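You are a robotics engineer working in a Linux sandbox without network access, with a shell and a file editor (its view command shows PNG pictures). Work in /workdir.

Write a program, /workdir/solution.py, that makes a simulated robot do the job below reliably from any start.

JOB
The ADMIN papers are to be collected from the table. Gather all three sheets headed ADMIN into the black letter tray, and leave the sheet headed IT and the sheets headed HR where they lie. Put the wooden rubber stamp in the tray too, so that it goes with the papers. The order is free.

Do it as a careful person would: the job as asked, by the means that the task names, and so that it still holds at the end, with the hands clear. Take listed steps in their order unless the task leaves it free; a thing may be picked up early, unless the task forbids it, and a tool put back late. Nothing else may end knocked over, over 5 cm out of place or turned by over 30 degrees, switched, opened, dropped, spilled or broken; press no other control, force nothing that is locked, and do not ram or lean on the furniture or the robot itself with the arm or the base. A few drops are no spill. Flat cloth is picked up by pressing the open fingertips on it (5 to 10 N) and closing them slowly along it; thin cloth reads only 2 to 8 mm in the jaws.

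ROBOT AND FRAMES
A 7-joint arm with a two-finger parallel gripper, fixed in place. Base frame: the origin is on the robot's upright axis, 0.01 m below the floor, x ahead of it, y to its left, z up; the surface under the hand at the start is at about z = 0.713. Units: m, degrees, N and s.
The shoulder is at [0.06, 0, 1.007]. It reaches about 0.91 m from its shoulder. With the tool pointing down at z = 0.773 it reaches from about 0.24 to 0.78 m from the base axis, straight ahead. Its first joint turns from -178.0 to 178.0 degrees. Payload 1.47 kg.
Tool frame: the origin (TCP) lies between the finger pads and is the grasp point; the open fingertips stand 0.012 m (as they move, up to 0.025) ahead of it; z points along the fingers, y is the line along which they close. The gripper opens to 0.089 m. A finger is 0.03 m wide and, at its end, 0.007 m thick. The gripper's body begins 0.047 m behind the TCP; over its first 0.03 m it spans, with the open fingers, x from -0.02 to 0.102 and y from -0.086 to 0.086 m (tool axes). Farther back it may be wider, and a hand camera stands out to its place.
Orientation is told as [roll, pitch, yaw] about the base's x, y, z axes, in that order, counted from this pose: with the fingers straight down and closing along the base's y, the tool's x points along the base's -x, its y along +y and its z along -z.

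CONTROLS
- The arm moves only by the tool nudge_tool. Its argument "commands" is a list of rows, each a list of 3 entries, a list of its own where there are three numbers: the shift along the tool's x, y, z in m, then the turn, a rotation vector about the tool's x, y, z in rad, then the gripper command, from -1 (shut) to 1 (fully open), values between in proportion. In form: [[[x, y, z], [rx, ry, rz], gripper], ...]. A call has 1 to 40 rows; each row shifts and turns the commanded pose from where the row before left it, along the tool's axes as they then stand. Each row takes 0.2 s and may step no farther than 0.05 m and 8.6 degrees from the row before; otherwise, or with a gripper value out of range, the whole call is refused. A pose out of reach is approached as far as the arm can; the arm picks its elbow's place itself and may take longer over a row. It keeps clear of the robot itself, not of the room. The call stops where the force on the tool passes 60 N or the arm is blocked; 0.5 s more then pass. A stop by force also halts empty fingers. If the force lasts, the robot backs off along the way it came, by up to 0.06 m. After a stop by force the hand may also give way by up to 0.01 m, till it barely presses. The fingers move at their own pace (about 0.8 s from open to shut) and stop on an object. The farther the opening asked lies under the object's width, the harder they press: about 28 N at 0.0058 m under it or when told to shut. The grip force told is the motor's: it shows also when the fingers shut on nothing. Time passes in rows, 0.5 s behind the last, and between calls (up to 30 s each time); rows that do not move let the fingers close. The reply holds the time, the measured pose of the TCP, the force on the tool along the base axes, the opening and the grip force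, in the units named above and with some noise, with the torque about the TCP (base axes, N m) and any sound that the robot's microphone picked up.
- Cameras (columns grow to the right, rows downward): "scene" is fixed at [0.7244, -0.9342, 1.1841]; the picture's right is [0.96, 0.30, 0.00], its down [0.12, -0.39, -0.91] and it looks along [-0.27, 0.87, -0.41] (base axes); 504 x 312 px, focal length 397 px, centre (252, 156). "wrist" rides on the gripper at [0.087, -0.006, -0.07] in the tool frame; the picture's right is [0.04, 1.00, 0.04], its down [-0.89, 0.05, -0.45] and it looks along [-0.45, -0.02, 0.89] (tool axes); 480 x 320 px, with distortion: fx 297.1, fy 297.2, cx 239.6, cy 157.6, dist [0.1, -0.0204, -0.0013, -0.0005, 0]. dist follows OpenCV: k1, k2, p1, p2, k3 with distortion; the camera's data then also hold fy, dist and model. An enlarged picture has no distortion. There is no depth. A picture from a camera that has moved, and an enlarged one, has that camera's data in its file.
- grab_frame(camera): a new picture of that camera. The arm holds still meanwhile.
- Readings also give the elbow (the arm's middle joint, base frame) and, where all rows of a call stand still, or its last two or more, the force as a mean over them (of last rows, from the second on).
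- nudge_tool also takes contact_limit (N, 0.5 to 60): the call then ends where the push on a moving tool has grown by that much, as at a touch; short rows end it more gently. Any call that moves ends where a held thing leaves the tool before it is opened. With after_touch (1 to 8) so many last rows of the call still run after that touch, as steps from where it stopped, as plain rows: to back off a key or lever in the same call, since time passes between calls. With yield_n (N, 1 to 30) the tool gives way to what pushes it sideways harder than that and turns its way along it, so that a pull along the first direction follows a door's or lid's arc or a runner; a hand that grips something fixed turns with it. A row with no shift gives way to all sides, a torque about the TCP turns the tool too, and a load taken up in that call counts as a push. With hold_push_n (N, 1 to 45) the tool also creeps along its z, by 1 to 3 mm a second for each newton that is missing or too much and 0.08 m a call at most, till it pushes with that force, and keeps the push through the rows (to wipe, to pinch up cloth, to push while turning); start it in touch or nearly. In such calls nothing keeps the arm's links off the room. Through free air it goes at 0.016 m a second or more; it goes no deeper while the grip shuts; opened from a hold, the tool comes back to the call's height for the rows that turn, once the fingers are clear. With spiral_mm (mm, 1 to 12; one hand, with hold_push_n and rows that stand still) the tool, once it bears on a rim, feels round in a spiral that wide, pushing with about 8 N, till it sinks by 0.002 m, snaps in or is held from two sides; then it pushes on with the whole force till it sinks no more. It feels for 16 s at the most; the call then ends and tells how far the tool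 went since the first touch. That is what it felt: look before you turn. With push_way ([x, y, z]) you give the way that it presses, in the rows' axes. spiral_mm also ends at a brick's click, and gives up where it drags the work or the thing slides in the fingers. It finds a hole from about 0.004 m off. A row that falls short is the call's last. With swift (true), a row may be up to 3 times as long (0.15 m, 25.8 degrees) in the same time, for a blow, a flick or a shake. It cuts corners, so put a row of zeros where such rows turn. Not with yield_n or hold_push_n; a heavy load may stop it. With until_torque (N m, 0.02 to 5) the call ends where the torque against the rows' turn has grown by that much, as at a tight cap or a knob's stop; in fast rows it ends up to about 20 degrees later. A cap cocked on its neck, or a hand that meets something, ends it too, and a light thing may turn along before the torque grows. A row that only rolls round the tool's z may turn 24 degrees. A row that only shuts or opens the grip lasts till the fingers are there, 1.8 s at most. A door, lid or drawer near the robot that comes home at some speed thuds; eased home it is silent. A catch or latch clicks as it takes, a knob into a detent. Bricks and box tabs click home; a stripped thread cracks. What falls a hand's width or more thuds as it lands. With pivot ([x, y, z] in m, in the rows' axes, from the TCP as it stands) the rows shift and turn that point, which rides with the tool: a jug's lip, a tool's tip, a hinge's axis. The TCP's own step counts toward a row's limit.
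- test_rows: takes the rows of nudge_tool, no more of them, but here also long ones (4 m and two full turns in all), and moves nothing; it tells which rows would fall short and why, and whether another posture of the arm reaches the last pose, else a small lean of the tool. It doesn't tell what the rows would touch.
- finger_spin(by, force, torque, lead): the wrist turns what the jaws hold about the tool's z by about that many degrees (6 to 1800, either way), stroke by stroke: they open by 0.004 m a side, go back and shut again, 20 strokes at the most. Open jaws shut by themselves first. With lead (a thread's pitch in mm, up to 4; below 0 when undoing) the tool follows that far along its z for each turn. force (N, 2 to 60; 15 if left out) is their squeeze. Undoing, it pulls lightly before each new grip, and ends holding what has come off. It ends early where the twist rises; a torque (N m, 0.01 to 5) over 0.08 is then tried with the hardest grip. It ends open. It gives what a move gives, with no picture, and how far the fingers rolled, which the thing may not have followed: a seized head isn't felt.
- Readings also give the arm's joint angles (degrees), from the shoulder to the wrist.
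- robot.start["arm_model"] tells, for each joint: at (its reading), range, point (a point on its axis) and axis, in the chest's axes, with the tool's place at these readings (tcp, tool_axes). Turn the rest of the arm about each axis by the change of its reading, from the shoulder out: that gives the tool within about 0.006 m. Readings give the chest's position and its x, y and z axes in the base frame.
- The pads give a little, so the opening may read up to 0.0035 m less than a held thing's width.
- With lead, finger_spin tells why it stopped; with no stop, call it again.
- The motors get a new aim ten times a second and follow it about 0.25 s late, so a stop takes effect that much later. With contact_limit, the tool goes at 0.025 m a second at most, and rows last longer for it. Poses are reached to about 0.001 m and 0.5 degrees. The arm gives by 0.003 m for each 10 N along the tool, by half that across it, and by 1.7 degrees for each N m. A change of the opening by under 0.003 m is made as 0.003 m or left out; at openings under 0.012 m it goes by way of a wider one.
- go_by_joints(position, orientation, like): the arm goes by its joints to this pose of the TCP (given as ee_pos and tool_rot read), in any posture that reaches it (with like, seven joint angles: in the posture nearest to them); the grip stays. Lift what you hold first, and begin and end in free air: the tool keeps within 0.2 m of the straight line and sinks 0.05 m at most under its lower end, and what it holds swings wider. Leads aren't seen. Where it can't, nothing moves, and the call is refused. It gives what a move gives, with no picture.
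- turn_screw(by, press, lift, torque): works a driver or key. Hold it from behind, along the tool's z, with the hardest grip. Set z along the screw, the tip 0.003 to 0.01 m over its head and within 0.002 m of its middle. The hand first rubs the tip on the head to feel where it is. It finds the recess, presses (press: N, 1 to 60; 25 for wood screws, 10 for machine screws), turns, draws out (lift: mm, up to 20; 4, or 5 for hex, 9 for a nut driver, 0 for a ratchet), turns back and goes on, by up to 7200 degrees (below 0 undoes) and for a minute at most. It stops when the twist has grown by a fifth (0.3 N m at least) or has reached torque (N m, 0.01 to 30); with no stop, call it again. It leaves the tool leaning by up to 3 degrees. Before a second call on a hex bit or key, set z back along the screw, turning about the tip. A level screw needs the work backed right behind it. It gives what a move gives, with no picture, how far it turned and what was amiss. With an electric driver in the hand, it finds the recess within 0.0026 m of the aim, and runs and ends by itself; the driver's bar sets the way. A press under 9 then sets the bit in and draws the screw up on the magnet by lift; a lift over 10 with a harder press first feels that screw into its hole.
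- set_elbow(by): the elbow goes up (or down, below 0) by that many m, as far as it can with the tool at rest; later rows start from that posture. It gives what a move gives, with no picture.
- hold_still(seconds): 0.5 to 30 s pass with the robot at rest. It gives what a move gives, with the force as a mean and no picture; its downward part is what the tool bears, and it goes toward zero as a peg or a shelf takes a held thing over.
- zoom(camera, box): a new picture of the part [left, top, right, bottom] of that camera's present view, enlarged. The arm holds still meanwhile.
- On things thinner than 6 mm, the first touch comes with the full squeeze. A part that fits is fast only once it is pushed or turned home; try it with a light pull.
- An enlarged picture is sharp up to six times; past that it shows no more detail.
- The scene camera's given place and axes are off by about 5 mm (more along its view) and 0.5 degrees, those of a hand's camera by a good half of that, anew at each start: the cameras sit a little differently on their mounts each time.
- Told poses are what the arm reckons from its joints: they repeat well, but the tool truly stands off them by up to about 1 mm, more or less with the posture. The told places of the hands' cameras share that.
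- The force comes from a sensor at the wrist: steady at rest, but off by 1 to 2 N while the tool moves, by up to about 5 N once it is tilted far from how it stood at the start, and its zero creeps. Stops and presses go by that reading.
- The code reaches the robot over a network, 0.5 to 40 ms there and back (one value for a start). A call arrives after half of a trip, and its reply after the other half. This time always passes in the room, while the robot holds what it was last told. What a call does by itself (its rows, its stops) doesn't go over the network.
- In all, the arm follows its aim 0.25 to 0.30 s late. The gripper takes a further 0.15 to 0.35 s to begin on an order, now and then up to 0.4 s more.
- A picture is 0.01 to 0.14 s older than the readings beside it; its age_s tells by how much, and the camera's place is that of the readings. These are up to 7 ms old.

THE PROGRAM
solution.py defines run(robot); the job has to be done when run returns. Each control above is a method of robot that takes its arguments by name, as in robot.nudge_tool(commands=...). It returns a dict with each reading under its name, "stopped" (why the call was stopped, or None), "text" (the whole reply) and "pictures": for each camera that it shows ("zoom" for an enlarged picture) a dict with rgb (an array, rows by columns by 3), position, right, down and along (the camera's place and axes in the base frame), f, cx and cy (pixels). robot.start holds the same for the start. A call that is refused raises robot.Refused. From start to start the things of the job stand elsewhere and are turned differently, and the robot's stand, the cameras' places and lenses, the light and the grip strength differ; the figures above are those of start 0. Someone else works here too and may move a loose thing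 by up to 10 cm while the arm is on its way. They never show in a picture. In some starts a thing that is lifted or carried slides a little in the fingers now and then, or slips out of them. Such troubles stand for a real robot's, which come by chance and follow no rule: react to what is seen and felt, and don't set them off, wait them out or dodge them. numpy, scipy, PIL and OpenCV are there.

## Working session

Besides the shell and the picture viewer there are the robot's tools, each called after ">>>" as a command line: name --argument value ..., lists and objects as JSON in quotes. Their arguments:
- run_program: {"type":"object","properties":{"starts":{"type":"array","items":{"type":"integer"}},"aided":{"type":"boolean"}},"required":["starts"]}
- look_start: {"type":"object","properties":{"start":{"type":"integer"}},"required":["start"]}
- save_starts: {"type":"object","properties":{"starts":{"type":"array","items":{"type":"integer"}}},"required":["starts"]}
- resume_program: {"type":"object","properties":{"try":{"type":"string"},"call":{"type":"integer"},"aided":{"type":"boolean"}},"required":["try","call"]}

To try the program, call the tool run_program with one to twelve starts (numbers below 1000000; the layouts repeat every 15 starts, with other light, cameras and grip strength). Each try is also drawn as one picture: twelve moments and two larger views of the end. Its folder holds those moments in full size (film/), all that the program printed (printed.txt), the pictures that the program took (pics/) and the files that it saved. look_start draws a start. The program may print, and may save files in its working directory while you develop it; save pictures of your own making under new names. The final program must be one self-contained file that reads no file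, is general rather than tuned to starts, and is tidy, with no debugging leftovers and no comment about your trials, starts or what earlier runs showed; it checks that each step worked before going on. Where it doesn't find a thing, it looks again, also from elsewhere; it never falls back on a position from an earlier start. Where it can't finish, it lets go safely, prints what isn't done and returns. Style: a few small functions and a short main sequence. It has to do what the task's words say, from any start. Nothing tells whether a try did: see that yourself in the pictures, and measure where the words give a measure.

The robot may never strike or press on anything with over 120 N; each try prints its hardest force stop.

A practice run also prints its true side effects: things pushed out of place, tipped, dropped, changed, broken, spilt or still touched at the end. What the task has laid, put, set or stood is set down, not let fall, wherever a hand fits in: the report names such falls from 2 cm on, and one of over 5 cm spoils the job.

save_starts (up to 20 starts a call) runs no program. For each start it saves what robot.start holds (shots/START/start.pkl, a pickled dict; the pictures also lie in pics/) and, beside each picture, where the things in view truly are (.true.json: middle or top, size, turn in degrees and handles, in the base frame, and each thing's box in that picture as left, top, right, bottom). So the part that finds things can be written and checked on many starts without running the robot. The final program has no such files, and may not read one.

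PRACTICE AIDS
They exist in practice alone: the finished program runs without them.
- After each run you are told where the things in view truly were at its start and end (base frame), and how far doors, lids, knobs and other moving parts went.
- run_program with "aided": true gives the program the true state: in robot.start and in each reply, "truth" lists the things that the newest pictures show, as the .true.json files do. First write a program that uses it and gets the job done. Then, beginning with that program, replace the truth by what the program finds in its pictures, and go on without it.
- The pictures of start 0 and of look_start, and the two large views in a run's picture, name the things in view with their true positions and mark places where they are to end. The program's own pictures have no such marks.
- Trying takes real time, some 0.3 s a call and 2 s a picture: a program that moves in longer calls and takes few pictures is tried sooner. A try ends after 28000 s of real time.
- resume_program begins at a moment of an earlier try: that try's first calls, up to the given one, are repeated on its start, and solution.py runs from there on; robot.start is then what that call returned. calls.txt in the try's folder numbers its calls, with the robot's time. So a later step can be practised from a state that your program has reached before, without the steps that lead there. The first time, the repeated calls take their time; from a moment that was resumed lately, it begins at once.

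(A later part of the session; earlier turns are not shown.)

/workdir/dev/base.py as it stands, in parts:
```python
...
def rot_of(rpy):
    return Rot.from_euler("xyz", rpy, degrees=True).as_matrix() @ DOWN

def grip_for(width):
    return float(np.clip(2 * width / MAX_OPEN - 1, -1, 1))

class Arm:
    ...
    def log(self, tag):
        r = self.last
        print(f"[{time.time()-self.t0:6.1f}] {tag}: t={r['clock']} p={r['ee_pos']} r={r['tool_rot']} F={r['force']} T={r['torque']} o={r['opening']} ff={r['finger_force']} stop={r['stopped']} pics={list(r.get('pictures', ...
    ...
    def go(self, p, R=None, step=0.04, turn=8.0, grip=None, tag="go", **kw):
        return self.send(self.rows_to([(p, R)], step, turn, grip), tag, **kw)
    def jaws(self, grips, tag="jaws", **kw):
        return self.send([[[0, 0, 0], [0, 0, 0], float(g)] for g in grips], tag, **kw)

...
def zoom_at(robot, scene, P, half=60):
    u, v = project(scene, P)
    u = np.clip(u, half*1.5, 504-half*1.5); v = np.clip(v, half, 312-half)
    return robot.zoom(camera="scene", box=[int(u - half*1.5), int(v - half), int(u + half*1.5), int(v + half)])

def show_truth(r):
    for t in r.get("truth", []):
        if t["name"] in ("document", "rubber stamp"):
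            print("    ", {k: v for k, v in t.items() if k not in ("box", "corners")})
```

>>> run_program --starts '[6]' --aided true

```text
start 6: the program ran to its end; ended at 18 s after 12 calls; force stops 0; side effects: admin is still touched; picture: runs/003_start6/film.png
truly, at the start (base frame, m): document middle [0.504, 0.129, 0.772], its own corners [[0.47, -0.056, 0.771], [0.667, 0.035, 0.772], [0.539, 0.314, 0.774], [0.341, 0.223, 0.772]], 100% lying open; tray top [0.711, -0.268, 0.775], turned -5.0 degrees; document middle [0.597, 0.155, 0.772], its own corners [[0.564, -0.03, 0.773], [0.76, 0.062, 0.772], [0.631, 0.34, 0.772], [0.434, 0.248, 0.772]], 100% lying open; document middle [0.688, 0.181, 0.772], its own corners [[0.642, -0.001, 0.771], [0.844, 0.077, 0.777], [0.734, 0.364, 0.774], [0.531, 0.286, 0.771]], 100% lying open; rubber stamp middle [0.328, -0.255, 0.811], turned -6.0 degrees; lid middle [0.338, -0.415, 0.993], turned -26.0 degrees; water bottle middle [0.338, -0.415, 0.884], turned -26.0 degrees
truly, at the end (base frame, m): document middle [0.504, 0.131, 0.772], its own corners [[0.468, -0.054, 0.771], [0.666, 0.035, 0.777], [0.54, 0.315, 0.778], [0.342, 0.226, 0.772]], 100% lying open; tray top [0.711, -0.268, 0.775], turned -5.0 degrees; document middle [0.597, 0.156, 0.908], its own corners [[0.517, 0.071, 0.839], [0.715, 0.156, 0.841], [0.675, 0.244, 0.84], [0.479, 0.154, 0.841]], 30% lying open; document middle [0.688, 0.181, 0.772], its own corners [[0.64, -0.001, 0.771], [0.843, 0.075, 0.777], [0.736, 0.363, 0.774], [0.533, 0.287, 0.771]], 100% lying open; rubber stamp middle [0.328, -0.255, 0.811], turned -6.0 degrees
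[0.557, -0.012, 0.773], [0.754, 0.08, 0.772], [0.641, 0.324, 0.772], [0.444, 0.232, 0.772]], 'lies_open': 0.93}
     {'name': 'document', 'centre': [0.689, 0.181, 0.772], 'top_z': 0.777, 'own_corners': [[0.641, -0.001, 0.771], [0.844, 0.076, 0.777], [0.737, 0.363, 0.774], [0.533, 0.287, 0.771]], 'lies_open': 1.0}
     {'name': 'rubber stamp', 'centre': [0.328, -0.255, 0.811], 'size': [0.064, 0.033, 0.081], 'yaw': -6.0, 'tilt': 0, 'foot_top_z': [0.771, 0.852], 'handles': [[0.328, -0.255, 0.834]]}
[  42.0] go: t=15.8 p=[0.597, 0.156, 0.8422] r=[0.3, 0.4, 25.4] F=[0.7, 0.1, -0.3] T=[-0.02, 0.1, 0.0] o=0.0015 ff=27.8 stop=None pics=[]
     {'name': 'document', 'centre': [0.504, 0.131, 0.772], 'top_z': 0.777, 'own_corners': [[0.468, -0.054, 0.771], [0.666, 0.035, 0.775], [0.54, 0.315, 0.777], [0.342, 0.226, 0.772]], 'lies_open': 1.0}
     {'name': 'document', 'centre': [0.597, 0.156, 0.788], 'top_z': 0.838, 'own_corners': [[0.55, 0.002, 0.772], [0.746, 0.096, 0.772], [0.645, 0.31, 0.772], [0.448, 0.218, 0.772]], 'lies_open': 0.82}
     {'name': 'document', 'centre': [0.688, 0.181, 0.772], 'top_z': 0.777, 'own_corners': [[0.64, -0.001, 0.771], [0.843, 0.075, 0.777], [0.736, 0.363, 0.774], [0.533, 0.287, 0.771]], 'lies_open': 1.0}
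     {'name': 'rubber stamp', 'centre': [0.328, -0.255, 0.811], 'size': [0.064, 0.033, 0.081], 'yaw': -6.0, 'tilt': 0, 'foot_top_z': [0.771, 0.852], 'handles': [[0.328, -0.255, 0.834]]}
[  48.8] go: t=17.9 p=[0.5964, 0.1564, 0.9915] r=[-0.2, 0.0, 24.9] F=[0.2, 0.0, 0.0] T=[0.0, 0.03, 0.0] o=0.0015 ff=28.0 stop=None pics=[]
     {'name': 'document', 'centre': [0.504, 0.131, 0.772], 'top_z': 0.778, 'own_corners': [[0.468, -0.054, 0.771], [0.666, 0.035, 0.777], [0.54, 0.315, 0.778], [0.342, 0.226, 0.772]], 'lies_open': 1.0}
     {'name': 'document', 'centre': [0.597, 0.156, 0.908], 'top_z': 0.986, 'own_corners': [[0.517, 0.071, 0.839], [0.715, 0.156, 0.841], [0.675, 0.244, 0.84], [0.479, 0.154, 0.841]], 'lies_open': 0.3}
     {'name': 'document', 'centre': [0.688, 0.181, 0.772], 'top_z': 0.777, 'own_corners': [[0.64, -0.001, 0.771], [0.843, 0.075, 0.777], [0.736, 0.363, 0.774], [0.533, 0.287, 0.771]], 'lies_open': 1.0}
     {'name': 'rubber stamp', 'centre': [0.328, -0.255, 0.811], 'size': [0.064, 0.033, 0.081], 'yaw': -6.0, 'tilt': 0, 'foot_top_z': [0.771, 0.852], 'handles': [[0.328, -0.255, 0.834]]}
[  49.6] end: t=17.9 p=[0.5964, 0.1564, 0.9915] r=[-0.2, 0.0, 24.9] F=[0.2, 0.0, 0.0] T=[0.0, 0.03, 0.0] o=0.0015 ff=28.0 stop=None pics=[]
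```

```bash
cd /workdir; cat runs/003_start6/printed.txt | cut -c1-260 | head -70; ls runs/003_start6/*; cat runs/003_start6/calls.txt | cut -c1-200
cat > dev/mont.py <<'EOF'
import sys
from PIL import Image
out=sys.argv[1]; n=int(sys.argv[2]); fs=sys.argv[3:]
ims=[Image.open(f).convert('RGB') for f in fs]
w=max(i.width for i in ims); h=max(i.height for i in ims)
M=Image.new('RGB',(w*n,h*((len(ims)+n-1)//n)))
for k,i in enumerate(ims): M.paste(i,((k%n)*w,(k//n)*h))
if M.width>1600: M=M.resize((1600,M.height*1600//M.width),Image.LANCZOS)
M.save(out)
EOF
python3 dev/mont.py v/a.png 3 $(ls runs/003_start6/pics/*.png | tail -6)
```

```text
<class 'list'> [{'name': 'document', 'centre': [0.504, 0.129, 0.772], 'corners': [[0.667, 0.035, 0.772], [0.539, 0.314, 0.774], [0.341, 0.223, 0.772], [0.47, -0.056, 0.771]], 'top_z': 0.774, 'own_corners': [[0.47, -0.056, 0.771], [0.667, 0.035, 0.772], [0.539,
[   2.6] go: t=3.9 p=[0.5969, 0.1538, 1.023] r=[0.0, -0.1, 25.0] F=[0.1, 0.0, -0.1] T=[0.0, 0.02, 0.0] o=0.0889 ff=0.0 stop=None pics=[]
clock: 3.9
ee_pos: [0.5969, 0.1538, 1.023]
tool_rot: [0.0, -0.1, 25.0]
force: [0.1, 0.0, -0.1]
torque: [0.0, 0.02, 0.0]
opening: 0.0889
finger_force: 0.0
joint angles: [-2.2, 16.9, 21.8, 87.6, -6.3, 76.6, 175.1]
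elbow: [0.1929, 0.014, 1.273]
joints allow a turn about the tool's z of: [0.0, -360.0]
chest position: [-0.0001, 0.0001, 1.0071]
chest axes: [[1.0, 0.0, 0.0], [0.0, 1.0, 0.0], [0.0, 0.0, 1.0]] ['stopped', 'text', 'clock', 'ee_pos', 'tool_rot', 'force', 'torque', 'opening', 'finger_force', 'joint angles', 'elbow', "joints allow a turn about the tool's z of", 'chest position', 'chest axes
[   5.8] go: t=6.5 p=[0.5964, 0.1565, 0.807] r=[0.1, 0.1, 25.1] F=[0.2, 0.1, 0.1] T=[-0.02, 0.03, 0.0] o=0.0601 ff=0.2 stop=None pics=[]
[  10.9] touch: t=8.3 p=[0.5969, 0.1555, 0.7932] r=[0.0, 0.0, 25.1] F=[0.2, 0.2, 0.7] T=[-0.02, -0.01, 0.0] o=0.0601 ff=0.2 stop=stopped in row 7: the force on the tool changed by as much as was asked; the commanded pose now lies on the row's line, as far alon
clock: 8.3
ee_pos: [0.5969, 0.1555, 0.7932]
tool_rot: [0.0, 0.0, 25.1]
force: [0.2, 0.2, 0.7]
torque: [-0.02, -0.01, 0.0]
opening: 0.0601
finger_force: 0.2
joint angles: [7.8, 30.2, 9.2, 106.6, -6.6, 43.8, 175.5]
elbow: [0.249, 0.0339, 1.234]
joints allow a turn about the tool's z of: [40.0, -360.0]
chest position: [-0.0001, 0.0001, 1.0071]
chest axes: [[1.0, 0.0, 0.0], [0.0, 1.0, 0.0], [0.0, 0.0, 1.0]]
stopped in row 7: the force on the tool changed by as much as was asked; the commanded pose now lies on the row's line, as far along as the tool got
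[  34.6] jaws: t=14.1 p=[0.5985, 0.1561, 0.7965] r=[-0.2, -0.2, 24.9] F=[-0.7, -0.5, 5.3] T=[-0.05, 0.0, 0.02] o=0.0015 ff=28.1 stop=None pics=[]
clock: 14.1
ee_pos: [0.5985, 0.1561, 0.7965]
tool_rot: [-0.2, -0.2, 24.9]
force: [-0.7, -0.5, 5.3]
mean force: [-0.24, 0.26, 6.26]
torque: [-0.05, 0.0, 0.02]
opening: 0.0015
finger_force: 28.1
joint angles: [8.1, 29.9, 8.9, 106.4, -6.6, 44.0, 175.7]
elbow: [0.248, 0.0349, 1.2351]
joints allow a turn about the tool's z of: [40.0, -360.0]
chest position: [-0.0002, 0.0001, 1.0071]
chest axes: [[1.0, 0.0, 0.0001], [0.0, 1.0, 0.0], [-0.0001, 0.0, 1.0]]
     {'name': 'document', 'centre': [0.505, 0.131, 0.772], 'top_z': 0.776, 'own_corners': [[0.469, -0.054, 0.771], [0.667, 0.035, 0.774], [0.541, 0.315, 0.776], [0.343, 0.226, 0.772]], 'lies_open': 1.0}
     {'name': 'document', 'centre': [0.599, 0.156, 0.773], 'top_z': 0.791, 'own_corners': [[0.557, -0.012, 0.773], [0.754, 0.08, 0.772], [0.641, 0.324, 0.772], [0.444, 0.232, 0.772]], 'lies_open': 0.93}
     {'name': 'document', 'centre': [0.689, 0.181, 0.772], 'top_z': 0.777, 'own_corners': [[0.641, -0.001, 0.771], [0.844, 0.076, 0.777], [0.737, 0.363, 0.774], [0.533, 0.287, 0.771]], 'lies_open': 1.0}
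     {'name': 'rubber stamp', 'centre': [0.328, -0.255, 0.811], 'size': [0.064, 0.033, 0.081], 'yaw': -6.0, 'tilt': 0, 'foot_top_z': [0.771, 0.852], 'handles': [[0.328, -0.255, 0.834]]}
[  42.0] go: t=15.8 p=[0.597, 0.156, 0.8422] r=[0.3, 0.4, 25.4] F=[0.7, 0.1, -0.3] T=[-0.02, 0.1, 0.0] o=0.0015 ff=27.8 stop=None pics=[]
     {'name': 'document', 'centre': [0.504, 0.131, 0.772], 'top_z': 0.777, 'own_corners': [[0.468, -0.054, 0.771], [0.666, 0.035, 0.775], [0.54, 0.315, 0.777], [0.342, 0.226, 0.772]], 'lies_open': 1.0}
     {'name': 'document', 'centre': [0.597, 0.156, 0.788], 'top_z': 0.838, 'own_corners': [[0.55, 0.002, 0.772], [0.746, 0.096, 0.772], [0.645, 0.31, 0.772], [0.448, 0.218, 0.772]], 'lies_open': 0.82}
     {'name': 'document', 'centre': [0.688, 0.181, 0.772], 'top_z': 0.777, 'own_corners': [[0.64, -0.001, 0.771], [0.843, 0.075, 0.777], [0.736, 0.363, 0.774], [0.533, 0.287, 0.771]], 'lies_open': 1.0}
     {'name': 'rubber stamp', 'centre': [0.328, -0.255, 0.811], 'size': [0.064, 0.033, 0.081], 'yaw': -6.0, 'tilt': 0, 'foot_top_z': [0.771, 0.852], 'handles': [[0.328, -0.255, 0.834]]}
[  48.8] go: t=17.9 p=[0.5964, 0.1564, 0.9915] r=[-0.2, 0.0, 24.9] F=[0.2, 0.0, 0.0] T=[0.0, 0.03, 0.0] o=0.0015 ff=28.0 stop=None pics=[]
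     {'name': 'document', 'centre': [0.504, 0.131, 0.772], 'top_z': 0.778, 'own_corners': [[0.468, -0.054, 0.771], [0.666, 0.035, 0.777], [0.54, 0.315, 0.778], [0.342, 0.226, 0.772]], 'lies_open': 1.0}
     {'name': 'document', 'centre': [0.597, 0.156, 0.908], 'top_z': 0.986, 'own_corners': [[0.517, 0.071, 0.839], [0.715, 0.156, 0.841], [0.675, 0.244, 0.84], [0.479, 0.154, 0.841]], 'lies_open': 0.3}
     {'name': 'document', 'centre': [0.688, 0.181, 0.772], 'top_z': 0.777, 'own_corners': [[0.64, -0.001, 0.771], [0.843, 0.075, 0.777], [0.736, 0.363, 0.774], [0.533, 0.287, 0.771]], 'lies_open': 1.0}
     {'name': 'rubber stamp', 'centre': [0.328, -0.255, 0.811], 'size': [0.064, 0.033, 0.081], 'yaw': -6.0, 'tilt': 0, 'foot_top_z': [0.771, 0.852], 'handles': [[0.328, -0.255, 0.834]]}
[  49.6] end: t=17.9 p=[0.5964, 0.1564, 0.9915] r=[-0.2, 0.0, 24.9] F=[0.2, 0.0, 0.0] T=[0.0, 0.03, 0.0] o=0.0015 ff=28.0 stop=None pics=[]
runs/003_start6/calls.txt
runs/003_start6/film.png
runs/003_start6/printed.txt
runs/003_start6/solution.py

runs/003_start6/film:
00_0s.png
01_0s.png
02_7s.png
03_7s.png
04_7s.png
05_14s.png
06_14s.png
07_18s.png
08_18s.png
09_18s.png
10_18s.png
11_18s.png

runs/003_start6/pics:
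000_scene.json
000_scene.png
000_wrist.json
000_wrist.png
005_zoom.json
005_zoom.png
008_zoom.json
008_zoom.png
009_wrist.json
009_wrist.png
011_zoom.json
011_zoom.png
013_scene.json
013_scene.png
014_wrist.json
014_wrist.png
1 3.9 s nudge_tool
2 6.5 s nudge_tool
3 8.3 s nudge_tool
4 8.3 s zoom
5 14.1 s nudge_tool
6 14.1 s zoom
7 14.1 s grab_frame
8 15.8 s nudge_tool
9 15.8 s zoom
10 17.9 s nudge_tool
11 17.9 s grab_frame
12 17.9 s grab_frame
```

View /workdir/v/a.png

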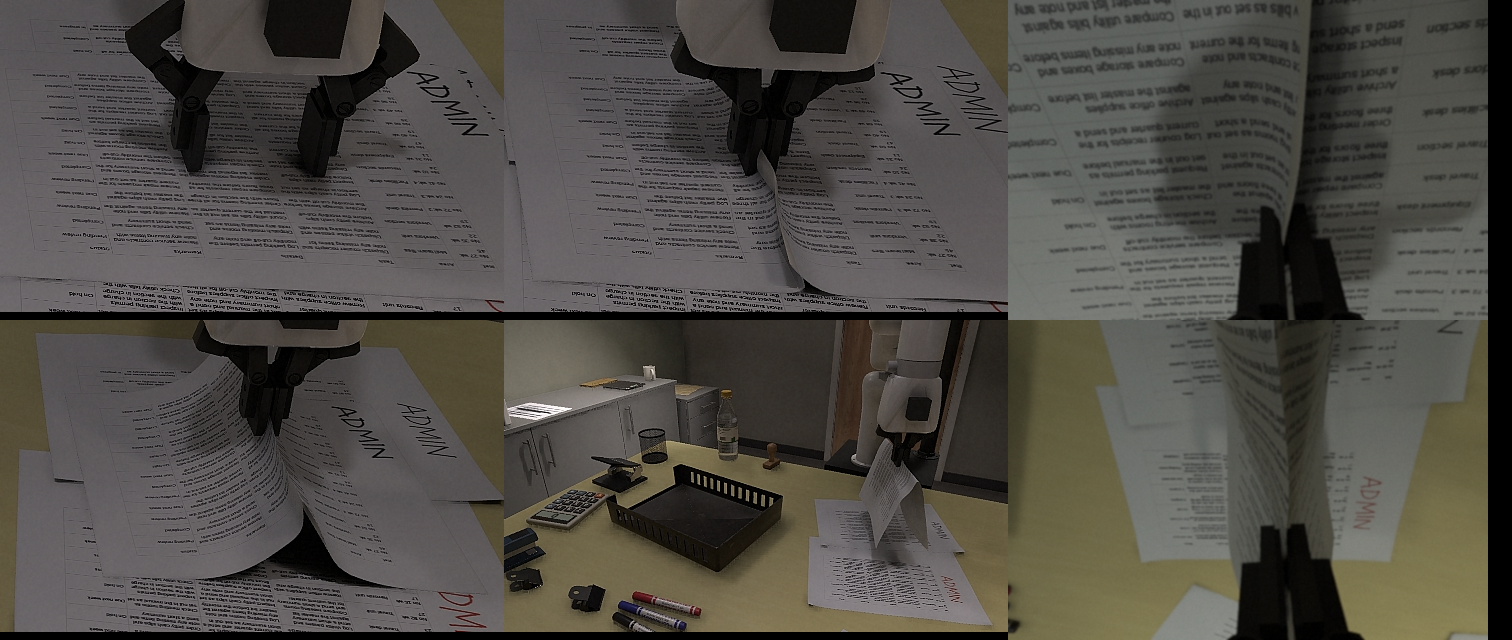

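```bash
cd /workdir; cat > dev/e2.py <<'EOF'

def run(robot):
    arm = Arm(robot)
    r = robot.grab_frame(camera="scene")
    scene = r["pictures"]["scene"]
    tray = [t for t in r["truth"] if t["name"] == "tray"][0]
    c = np.array(tray["top"])
    R = rot_of([0, -10, 0])
    R = Rot.from_euler("z", tray["yaw"], degrees=True).as_matrix() @ R
    arm.go(arm.pos + [0, 0, 0.04])
    arm.go(c + [0, 0, 0.25], R, step=0.03)
    show_truth(zoom_at(robot, scene, c + [0,0,0.05], 80))
    for h in (0.15, 0.1, 0.06, 0.03):
        arm.go(c + [0, 0, h], R, step=0.01)
        show_truth(zoom_at(robot, scene, c + [0,0,0.05], 70))
    arm.jaws(np.linspace(-1, grip_for(0.06), 6))
    show_truth(zoom_at(robot, scene, c + [0,0,0.05], 70))
    arm.go(c + [-0.03, 0, 0.25], R, step=0.03)
    show_truth(zoom_at(robot, scene, c + [0,0,0.02], 60))
    robot.grab_frame(camera="wrist")
    arm.log("end")
EOF
cat dev/base.py dev/e2.py > solution.py
```

```text
(no output)
```

>>> resume_program --try "runs/003_start6" --call 10 --aided true

```text
start 6: the program ran to its end; ended at 35 s after 17 calls; force stops 0; side effects: none; picture: runs/004_start6/film.png
truly, at the start (base frame, m): document middle [0.504, 0.129, 0.772], its own corners [[0.47, -0.056, 0.771], [0.667, 0.035, 0.772], [0.539, 0.314, 0.774], [0.341, 0.223, 0.772]], 100% lying open; tray top [0.711, -0.268, 0.775], turned -5.0 degrees; document middle [0.597, 0.155, 0.772], its own corners [[0.564, -0.03, 0.773], [0.76, 0.062, 0.772], [0.631, 0.34, 0.772], [0.434, 0.248, 0.772]], 100% lying open; document middle [0.688, 0.181, 0.772], its own corners [[0.642, -0.001, 0.771], [0.844, 0.077, 0.777], [0.734, 0.364, 0.774], [0.531, 0.286, 0.771]], 100% lying open; rubber stamp middle [0.328, -0.255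, 0.811], turned -6.0 degrees; lid middle [0.338, -0.415, 0.993], turned -26.0 degrees; water bottle middle [0.338, -0.415, 0.884], turned -26.0 degrees
truly, at the end (base frame, m): document middle [0.504, 0.131, 0.772], its own corners [[0.468, -0.054, 0.771], [0.666, 0.035, 0.777], [0.54, 0.315, 0.778], [0.342, 0.226, 0.772]], 100% lying open; tray top [0.711, -0.268, 0.775], turned -5.0 degrees; document middle [0.715, -0.268, 0.778], its own corners [[0.593, -0.404, 0.777], [0.809, -0.424, 0.775], [0.838, -0.132, 0.775], [0.621, -0.113, 0.776]], 100% lying open; document middle [0.688, 0.181, 0.772], its own corners [[0.64, -0.001, 0.771], [0.843, 0.075, 0.777], [0.736, 0.363, 0.774], [0.533, 0.287, 0.771]], 100% lying open; rubber stamp middle [0.328, -0.255, 0.811], turned -6.0 degrees; letter tray middle [0.711, -0.268, 0.804], turned -5.0 degrees; lid middle [0.338, -0.415, 0.993], turned -26.0 degrees; clear key middle [0.76, -0.552, 0.787], slid to -0.0 (shut 0.0, open 0.002); punch lever middle [0.657, -0.598, 0.839], turned to -0.0 degrees (shut 0.0, open 30.0); one key middle [0.786, -0.545, 0.787], slid to -0.0 (shut 0.0, open 0.002); four key middle [0.812, -0.538, 0.787], slid to -0.0 (shut 0.0, open 0.002); seven key middle [0.838, -0.532, 0.787], slid to -0.0 (shut 0.0, open 0.002); marker cap middle [0.974, -0.188, 0.778], turned 10.0 degrees; punch pins middle [0.623, -0.596, 0.814], slid to -0.0 (shut 0.0, open 0.008); zero key middle [0.767, -0.579, 0.787], slid to -0.0 (shut 0.0, open 0.002); marker middle [0.965, -0.139, 0.779], turned 11.0 degrees
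truly, parts that move: one key slides from 0 (shut) to 2 (open) mm: -0 at the start, -0 to -0 on the way, -0 at the end; clear key slides from 0 (shut) to 2 (open) mm: -0 at the start, -0 to -0 on the way, -0 at the end; four key slides from 0 (shut) to 2 (open) mm: -0 at the start, -0 to -0 on the way, -0 at the end; seven key slides from 0 (shut) to 2 (open) mm: -0 at the start, -0 to -0 on the way, -0 at the end; punch lever turns from 0 (shut) to 30 (open) degrees: -0 at the start, -0 to -0 on the way, -0 at the end; black clip jaw turns from 0 (shut) to 30 (open) degrees: -0 at the start, -0 to -0 on the way, -0 at the end; two key slides from 0 (shut) to 2 (open) mm: -0 at the start, -0 to -0 on the way, -0 at the end; zero key slides from 0 (shut) to 2 (open) mm: -0 at the start, -0 to -0 on the way, -0 at the end
814, -0.411, 0.776], [0.839, -0.149, 0.779], [0.624, -0.124, 0.775]], 'lies_open': 0.91}
     {'name': 'document', 'centre': [0.688, 0.181, 0.772], 'top_z': 0.777, 'own_corners': [[0.64, -0.001, 0.771], [0.843, 0.075, 0.777], [0.736, 0.363, 0.774], [0.533, 0.287, 0.771]], 'lies_open': 1.0}
     {'name': 'rubber stamp', 'centre': [0.328, -0.255, 0.811], 'size': [0.064, 0.033, 0.081], 'yaw': -6.0, 'tilt': 0, 'foot_top_z': [0.771, 0.852], 'handles': [[0.328, -0.255, 0.834]]}
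[  45.6] jaws: t=32.4 p=[0.7115, -0.2676, 0.8049] r=[0.0, -9.9, -5.1] F=[-0.1, -0.4, 0.2] T=[0.05, -0.01, 0.01] o=0.0596 ff=0.1 stop=None pics=[]
     {'name': 'document', 'centre': [0.504, 0.131, 0.772], 'top_z': 0.778, 'own_corners': [[0.468, -0.054, 0.771], [0.666, 0.035, 0.777], [0.54, 0.315, 0.778], [0.342, 0.226, 0.772]], 'lies_open': 1.0}
     {'name': 'document', 'centre': [0.715, -0.268, 0.778], 'top_z': 0.798, 'own_corners': [[0.593, -0.404, 0.777], [0.809, -0.424, 0.775], [0.838, -0.132, 0.775], [0.621, -0.113, 0.776]], 'lies_open': 1.0}
     {'name': 'document', 'centre': [0.688, 0.181, 0.772], 'top_z': 0.777, 'own_corners': [[0.64, -0.001, 0.771], [0.843, 0.075, 0.777], [0.736, 0.363, 0.774], [0.533, 0.287, 0.771]], 'lies_open': 1.0}
     {'name': 'rubber stamp', 'centre': [0.328, -0.255, 0.811], 'size': [0.064, 0.033, 0.081], 'yaw': -6.0, 'tilt': 0, 'foot_top_z': [0.771, 0.852], 'handles': [[0.328, -0.255, 0.834]]}
[  48.0] go: t=34.6 p=[0.6811, -0.2694, 1.0255] r=[0.0, -10.0, -5.2] F=[0.0, 0.0, 0.3] T=[0.0, 0.01, 0.01] o=0.0596 ff=0.1 stop=None pics=[]
     {'name': 'document', 'centre': [0.504, 0.131, 0.772], 'top_z': 0.778, 'own_corners': [[0.468, -0.054, 0.771], [0.666, 0.035, 0.777], [0.54, 0.315, 0.778], [0.342, 0.226, 0.772]], 'lies_open': 1.0}
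     {'name': 'document', 'centre': [0.715, -0.268, 0.778], 'top_z': 0.798, 'own_corners': [[0.593, -0.404, 0.777], [0.809, -0.424, 0.775], [0.838, -0.132, 0.775], [0.621, -0.113, 0.776]], 'lies_open': 1.0}
     {'name': 'document', 'centre': [0.688, 0.181, 0.772], 'top_z': 0.777, 'own_corners': [[0.64, -0.001, 0.771], [0.843, 0.075, 0.777], [0.736, 0.363, 0.774], [0.533, 0.287, 0.771]], 'lies_open': 1.0}
     {'name': 'rubber stamp', 'centre': [0.328, -0.255, 0.811], 'size': [0.064, 0.033, 0.081], 'yaw': -6.0, 'tilt': 0, 'foot_top_z': [0.771, 0.852], 'handles': [[0.328, -0.255, 0.834]]}
[  48.7] end: t=34.6 p=[0.6811, -0.2694, 1.0255] r=[0.0, -10.0, -5.2] F=[0.0, 0.0, 0.3] T=[0.0, 0.01, 0.01] o=0.0596 ff=0.1 stop=None pics=[]
```

```bash
cd /workdir; grep -v "0.504, 0.131\|0.688, 0.181\|stamp" runs/004_start6/printed.txt | cut -c1-230; python3 dev/mont.py v/a.png 3 $(ls runs/004_start6/pics/*.png | tail -8)
```

```text
[   2.8] go: t=18.9 p=[0.5963, 0.1556, 1.032] r=[-0.2, 0.0, 24.9] F=[0.3, 0.3, -0.5] T=[-0.05, 0.04, 0.0] o=0.0015 ff=27.6 stop=None pics=[]
[  13.8] go: t=22.5 p=[0.7123, -0.2676, 1.0244] r=[-0.1, -10.1, -4.9] F=[0.5, -0.2, -0.1] T=[0.01, 0.07, 0.03] o=0.0015 ff=28.0 stop=None pics=[]
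     {'name': 'document', 'centre': [0.726, -0.267, 0.95], 'top_z': 1.039, 'own_corners': [[0.623, -0.344, 0.876], [0.839, -0.337, 0.899], [0.846, -0.186, 0.921], [0.637, -0.196, 0.865]], 'lies_open': 0.49}
[  22.4] go: t=25.1 p=[0.711, -0.2669, 0.9257] r=[-0.1, -10.2, -4.8] F=[0.5, 0.6, 0.3] T=[-0.08, 0.07, 0.02] o=0.0015 ff=27.9 stop=None pics=[]
     {'name': 'document', 'centre': [0.724, -0.267, 0.852], 'top_z': 0.941, 'own_corners': [[0.622, -0.344, 0.778], [0.826, -0.365, 0.817], [0.843, -0.18, 0.826], [0.636, -0.182, 0.775]], 'lies_open': 0.52}
[  28.5] go: t=26.8 p=[0.7106, -0.2676, 0.8737] r=[0.3, -9.8, -5.3] F=[0.2, -0.4, 0.3] T=[0.05, 0.05, 0.04] o=0.0015 ff=27.3 stop=None pics=[]
     {'name': 'document', 'centre': [0.722, -0.268, 0.811], 'top_z': 0.888, 'own_corners': [[0.611, -0.373, 0.775], [0.824, -0.382, 0.8], [0.843, -0.17, 0.794], [0.629, -0.151, 0.775]], 'lies_open': 0.72}
[  33.4] go: t=28.1 p=[0.7103, -0.2681, 0.8352] r=[-0.1, -10.2, -4.7] F=[-0.1, 0.4, 0.4] T=[-0.05, 0.01, 0.02] o=0.0015 ff=28.3 stop=None pics=[]
     {'name': 'document', 'centre': [0.721, -0.269, 0.789], 'top_z': 0.85, 'own_corners': [[0.609, -0.392, 0.777], [0.823, -0.39, 0.795], [0.843, -0.163, 0.786], [0.63, -0.13, 0.776]], 'lies_open': 0.84}
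[  37.9] go: t=29.4 p=[0.711, -0.2687, 0.8053] r=[0.3, -9.8, -5.3] F=[0.0, -0.1, -0.1] T=[0.0, 0.0, 0.02] o=0.0015 ff=27.5 stop=None pics=[]
     {'name': 'document', 'centre': [0.717, -0.269, 0.779], 'top_z': 0.82, 'own_corners': [[0.597, -0.395, 0.777], [0.814, -0.411, 0.776], [0.839, -0.149, 0.779], [0.624, -0.124, 0.775]], 'lies_open': 0.91}
[  45.6] jaws: t=32.4 p=[0.7115, -0.2676, 0.8049] r=[0.0, -9.9, -5.1] F=[-0.1, -0.4, 0.2] T=[0.05, -0.01, 0.01] o=0.0596 ff=0.1 stop=None pics=[]
     {'name': 'document', 'centre': [0.715, -0.268, 0.778], 'top_z': 0.798, 'own_corners': [[0.593, -0.404, 0.777], [0.809, -0.424, 0.775], [0.838, -0.132, 0.775], [0.621, -0.113, 0.776]], 'lies_open': 1.0}
[  48.0] go: t=34.6 p=[0.6811, -0.2694, 1.0255] r=[0.0, -10.0, -5.2] F=[0.0, 0.0, 0.3] T=[0.0, 0.01, 0.01] o=0.0596 ff=0.1 stop=None pics=[]
     {'name': 'document', 'centre': [0.715, -0.268, 0.778], 'top_z': 0.798, 'own_corners': [[0.593, -0.404, 0.777], [0.809, -0.424, 0.775], [0.838, -0.132, 0.775], [0.621, -0.113, 0.776]], 'lies_open': 1.0}
[  48.7] end: t=34.6 p=[0.6811, -0.2694, 1.0255] r=[0.0, -10.0, -5.2] F=[0.0, 0.0, 0.3] T=[0.0, 0.01, 0.01] o=0.0596 ff=0.1 stop=None pics=[]
```

View /workdir/v/a.png

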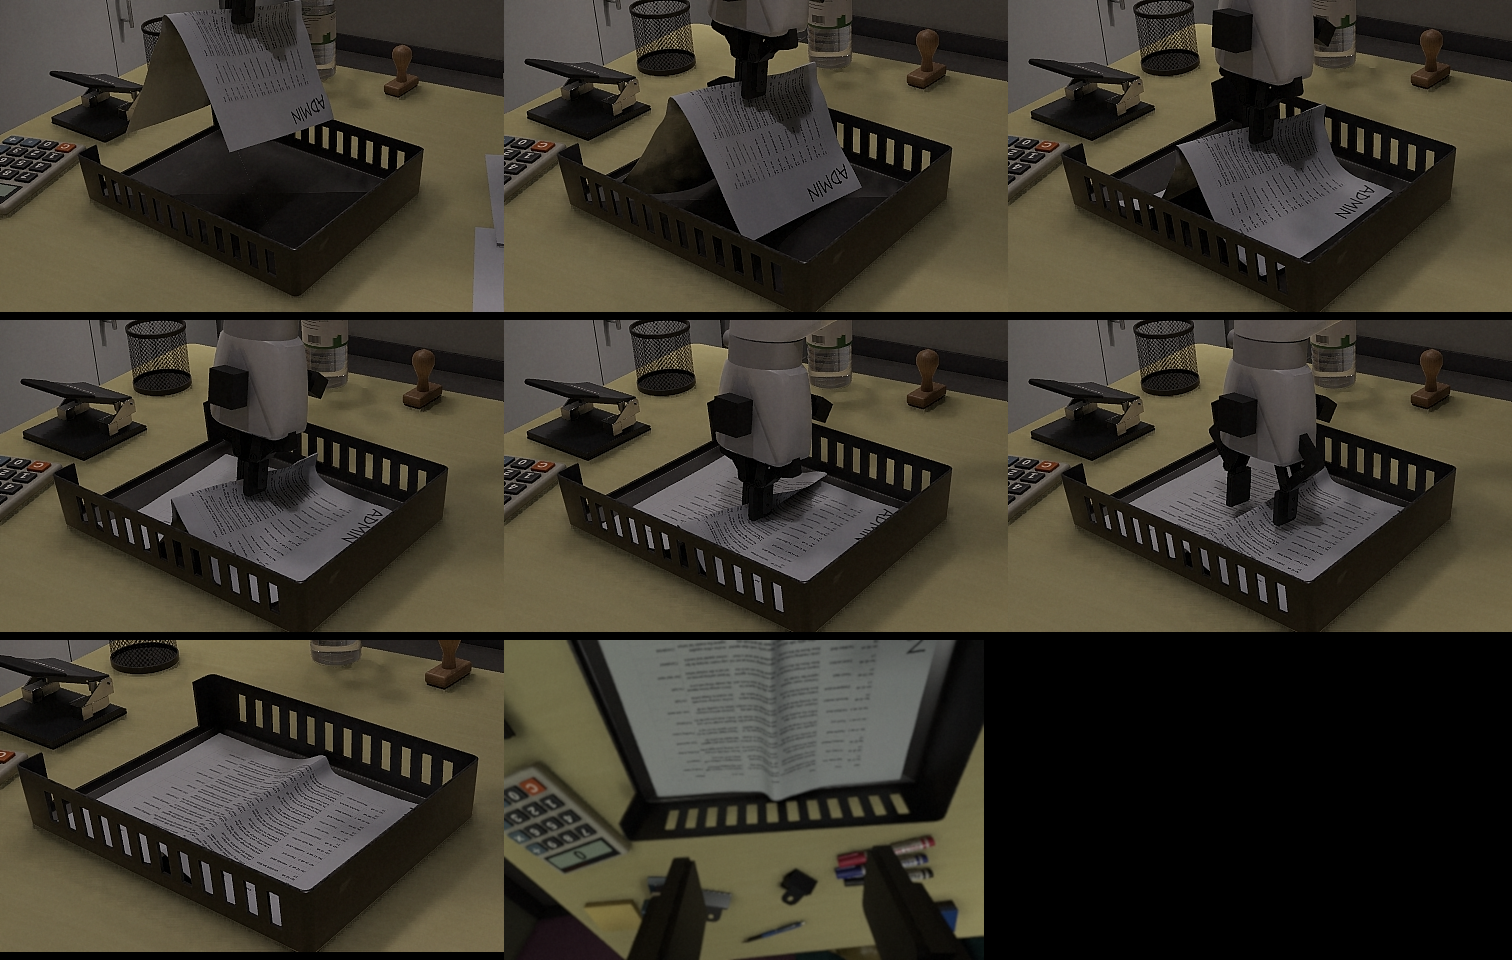

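```bash
cd /workdir; cat > dev/base.py <<'EOF'
import time, pickle
import numpy as np
import cv2
from scipy.spatial.transform import Rotation

DOWN = np.diag([-1.0, 1.0, -1.0])
UP = np.array([0.0, 0.0, 1.0])
SHOULDER = np.array([0.06, 0.0, 1.007])
ARM_SPAN, HAND_LENGTH, WRIST_OFFSET = 0.635, 0.247, 0.076
FULL_OPEN = 0.089

def turn_z(angle):
    return Rotation.from_rotvec(angle * UP).as_matrix()

def polar(point):
    x, y = np.asarray(point)[:2] - SHOULDER[:2]
    return np.arctan2(y, x), np.hypot(x, y)

def tip_length(opening):
    return np.sqrt(0.055 ** 2 - (opening / 2 - 0.009) ** 2) - 0.030

def wrist_distance(point, lean):
    out = polar(point)[1] - HAND_LENGTH * np.sin(lean) - WRIST_OFFSET * np.cos(lean)
    up = point[2] - SHOULDER[2] + HAND_LENGTH * np.cos(lean) - WRIST_OFFSET * np.sin(lean)
    return np.hypot(out, up)

def tool_axes(point, yaw, lean=0.0):
    while wrist_distance(point, lean) > ARM_SPAN and lean < 1.0:
        lean += 0.01
    sideways = turn_z(polar(point)[0])[:, 1]
    return Rotation.from_rotvec(-lean * sideways).as_matrix() @ turn_z(yaw) @ DOWN

def to_polar_pose(point, axes):
    azimuth, radius = polar(point)
    roll, tilt_x, tilt_y = Rotation.from_matrix(turn_z(-azimuth) @ axes @ DOWN).as_euler("zxy")
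    return np.array([azimuth, radius, point[2], roll % (2 * np.pi), tilt_x, tilt_y])

def from_polar_pose(pose):
    base = turn_z(pose[0])
    point = SHOULDER * [1, 1, 0] + base @ [pose[1], 0, pose[2]]
    return point, base @ Rotation.from_euler("zxy", pose[3:]).as_matrix() @ DOWN

class Arm:
    def __init__(self, robot):
        self.robot = robot
        self.reading = robot.start
        self.point, self.axes = self.measured()
        self.opening = robot.start["opening"] if robot.start["finger_force"] < 5 else 0.0
        self.t0 = time.time()
    def measured(self):
        return np.array(self.reading["ee_pos"]), Rotation.from_euler("xyz", self.reading["tool_rot"], degrees=True).as_matrix() @ DOWN
    def log(self, tag):
        r = self.reading
        p, R = self.measured()
        print(f"[{time.time()-self.t0:6.1f}] {tag}: t={r['clock']} p={r['ee_pos']} r={r['tool_rot']} err={np.round((p-self.point)*1000,1)} {np.round(Rotation.from_matrix(self.axes.T@R).as_rotvec(degrees=True),2)} F={r.get('mean force', r['force'])} T={r['torque']} o={r['opening']} ff={r['finger_force']} J={np.round(r['joint angles']).astype(int).tolist()} stop={(r['stopped'] or '')[:70]}", {k: v for k, v in r.items() if 'sound' in k or 'hear' in k} or '', flush=True)
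    def send(self, rows, tag="", **kw):
        for i in range(0, len(rows), 40):
            self.reading = self.robot.nudge_tool(commands=rows[i:i + 40], **kw)
            if self.reading["stopped"]:
                break
        self.log(tag)
        point, axes = self.measured()
        self.point = np.where(abs(point - self.point) > 0.003, point, self.point)
        if Rotation.from_matrix(axes.T @ self.axes).magnitude() > 0.025:
            self.axes = axes
        return not self.reading["stopped"]
    def move(self, point, axes=None, opening=None, step=0.04, tag="move", **kw):
        axes = self.axes if axes is None else axes
        self.opening = self.opening if opening is None else opening
        start, end = to_polar_pose(self.point, self.axes), to_polar_pose(point, axes)
        change = end - start
        length = np.linalg.norm(change[:3] * [max(start[1], end[1]), 1, 1])
        turn = abs(change[0] + change[3]) + np.linalg.norm(change[4:]) + abs(change[0]) * max(np.linalg.norm(start[4:]), np.linalg.norm(end[4:]))
        count = int(max(length / step, turn / 0.14)) + 1
        rows = []
        for part in np.linspace(0, 1, count + 1)[1:]:
            p, R = from_polar_pose(start + part * change)
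            rows.append([(self.axes.T @ (p - self.point)).tolist(), Rotation.from_matrix(self.axes.T @ R).as_rotvec().tolist(), 2 * min(self.opening / FULL_OPEN, 1) - 1])
            self.point, self.axes = p, R
        return self.send(rows, tag, **kw)
    def jaws(self, opening, rows=1, tag="jaws", **kw):
        widths = np.linspace(self.opening, opening, rows + 1)[1:]
        self.opening = opening
        return self.send([[[0, 0, 0], [0, 0, 0], 2 * w / FULL_OPEN - 1] for w in widths], tag, **kw)

def project(cam, P):
    d = np.asarray(P, float) - cam["position"]
    return np.stack([cam["cx"] + cam["f"] * (d @ cam["right"]) / (d @ cam["along"]), cam["cy"] + cam["f"] * (d @ cam["down"]) / (d @ cam["along"])], -1)

def zoom_at(robot, scene, P, half=60):
    u, v = project(scene, P)
    u = np.clip(u, half*1.6, 504-half*1.6); v = np.clip(v, half, 312-half)
    return robot.zoom(camera="scene", box=[int(u - half*1.6), int(v - half), int(u + half*1.6), int(v + half)])

def doc_pose(t):
    oc = np.array(t["own_corners"])
    L = oc[3] - oc[0] + oc[2] - oc[1]; W = oc[1] - oc[0] + oc[2] - oc[3]
    return oc.mean(0), np.arctan2(L[1], L[0]) - np.pi / 2, np.linalg.norm(W) / 2, np.linalg.norm(L) / 2

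def show_truth(r):
    for t in r.get("truth", []):
        if t["name"] == "document":
            c, y, w, l = doc_pose(t)
            print("      doc", t["centre"], "top", t["top_z"], "yaw %.1f w %.3f l %.3f" % (np.degrees(y), w, l), "open", t["lies_open"], "cz", [p[2] for p in t["own_corners"]])
        elif t["name"] in ("rubber stamp", "tray"):
            print("     ", t["name"], t.get("centre", t.get("top")), t["yaw"], t.get("tilt"), t["size"])
EOF
cat > dev/e3.py <<'EOF'

def free_yaw(point, yaw):
    az = polar(point)[0]
    return az + np.pi / 2 + (yaw - az - np.pi / 2) % np.pi

def run(robot):
    arm = Arm(robot)
    scene = robot.start["pictures"]["scene"]
    for k, width in ((1, 0.03), (0, 0.04), (2, 0.05)):
        r = robot.grab_frame(camera="scene")
        show_truth(r)
        tray = [t for t in r["truth"] if t["name"] == "tray"][0]
        d = [t for t in r["truth"] if t["name"] == "document"][k]
        c, yaw, w, l = doc_pose(d)
        c[2] = d["centre"][2]
        yaw = free_yaw(c, yaw)
        arm.move(c + 0.27 * UP, tool_axes(c + 0.27 * UP, yaw), opening=width)
        arm.move(c + 0.035 * UP, tool_axes(c + 0.035 * UP, yaw))
        arm.move(c, step=0.003, contact_limit=3, tag="touch")
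        arm.jaws(width, 3, hold_push_n=6)
        arm.jaws(0, 8, hold_push_n=6)
        show_truth(zoom_at(robot, scene, c, 40))
        arm.move(c + 0.27 * UP, tool_axes(c + 0.27 * UP, yaw), step=0.025)
        show_truth(zoom_at(robot, scene, c + 0.15 * UP, 80))
        robot.grab_frame(camera="wrist")
        t = np.array(tray["top"]); ty = free_yaw(t, np.radians(tray["yaw"]))
        arm.move(t + 0.27 * UP, tool_axes(t + 0.27 * UP, ty), step=0.03)
        show_truth(robot.grab_frame(camera="wrist"))
        arm.move(t + 0.2 * UP, tool_axes(t + 0.2 * UP, ty), step=0.03)
        arm.move(t + 0.04 * UP, tool_axes(t + 0.04 * UP, ty), step=0.015)
        arm.move(t, step=0.003, contact_limit=2, tag="touch")
        show_truth(zoom_at(robot, scene, t + 0.03 * UP, 70))
        arm.jaws(width + 0.005, 6, hold_push_n=2)
        arm.move(t + 0.27 * UP, tool_axes(t + 0.27 * UP, ty))
        show_truth(zoom_at(robot, scene, t + 0.03 * UP, 70))
    arm.jaws(0)
EOF
cat dev/base.py dev/e3.py > solution.py
```

```text
(no output)
```

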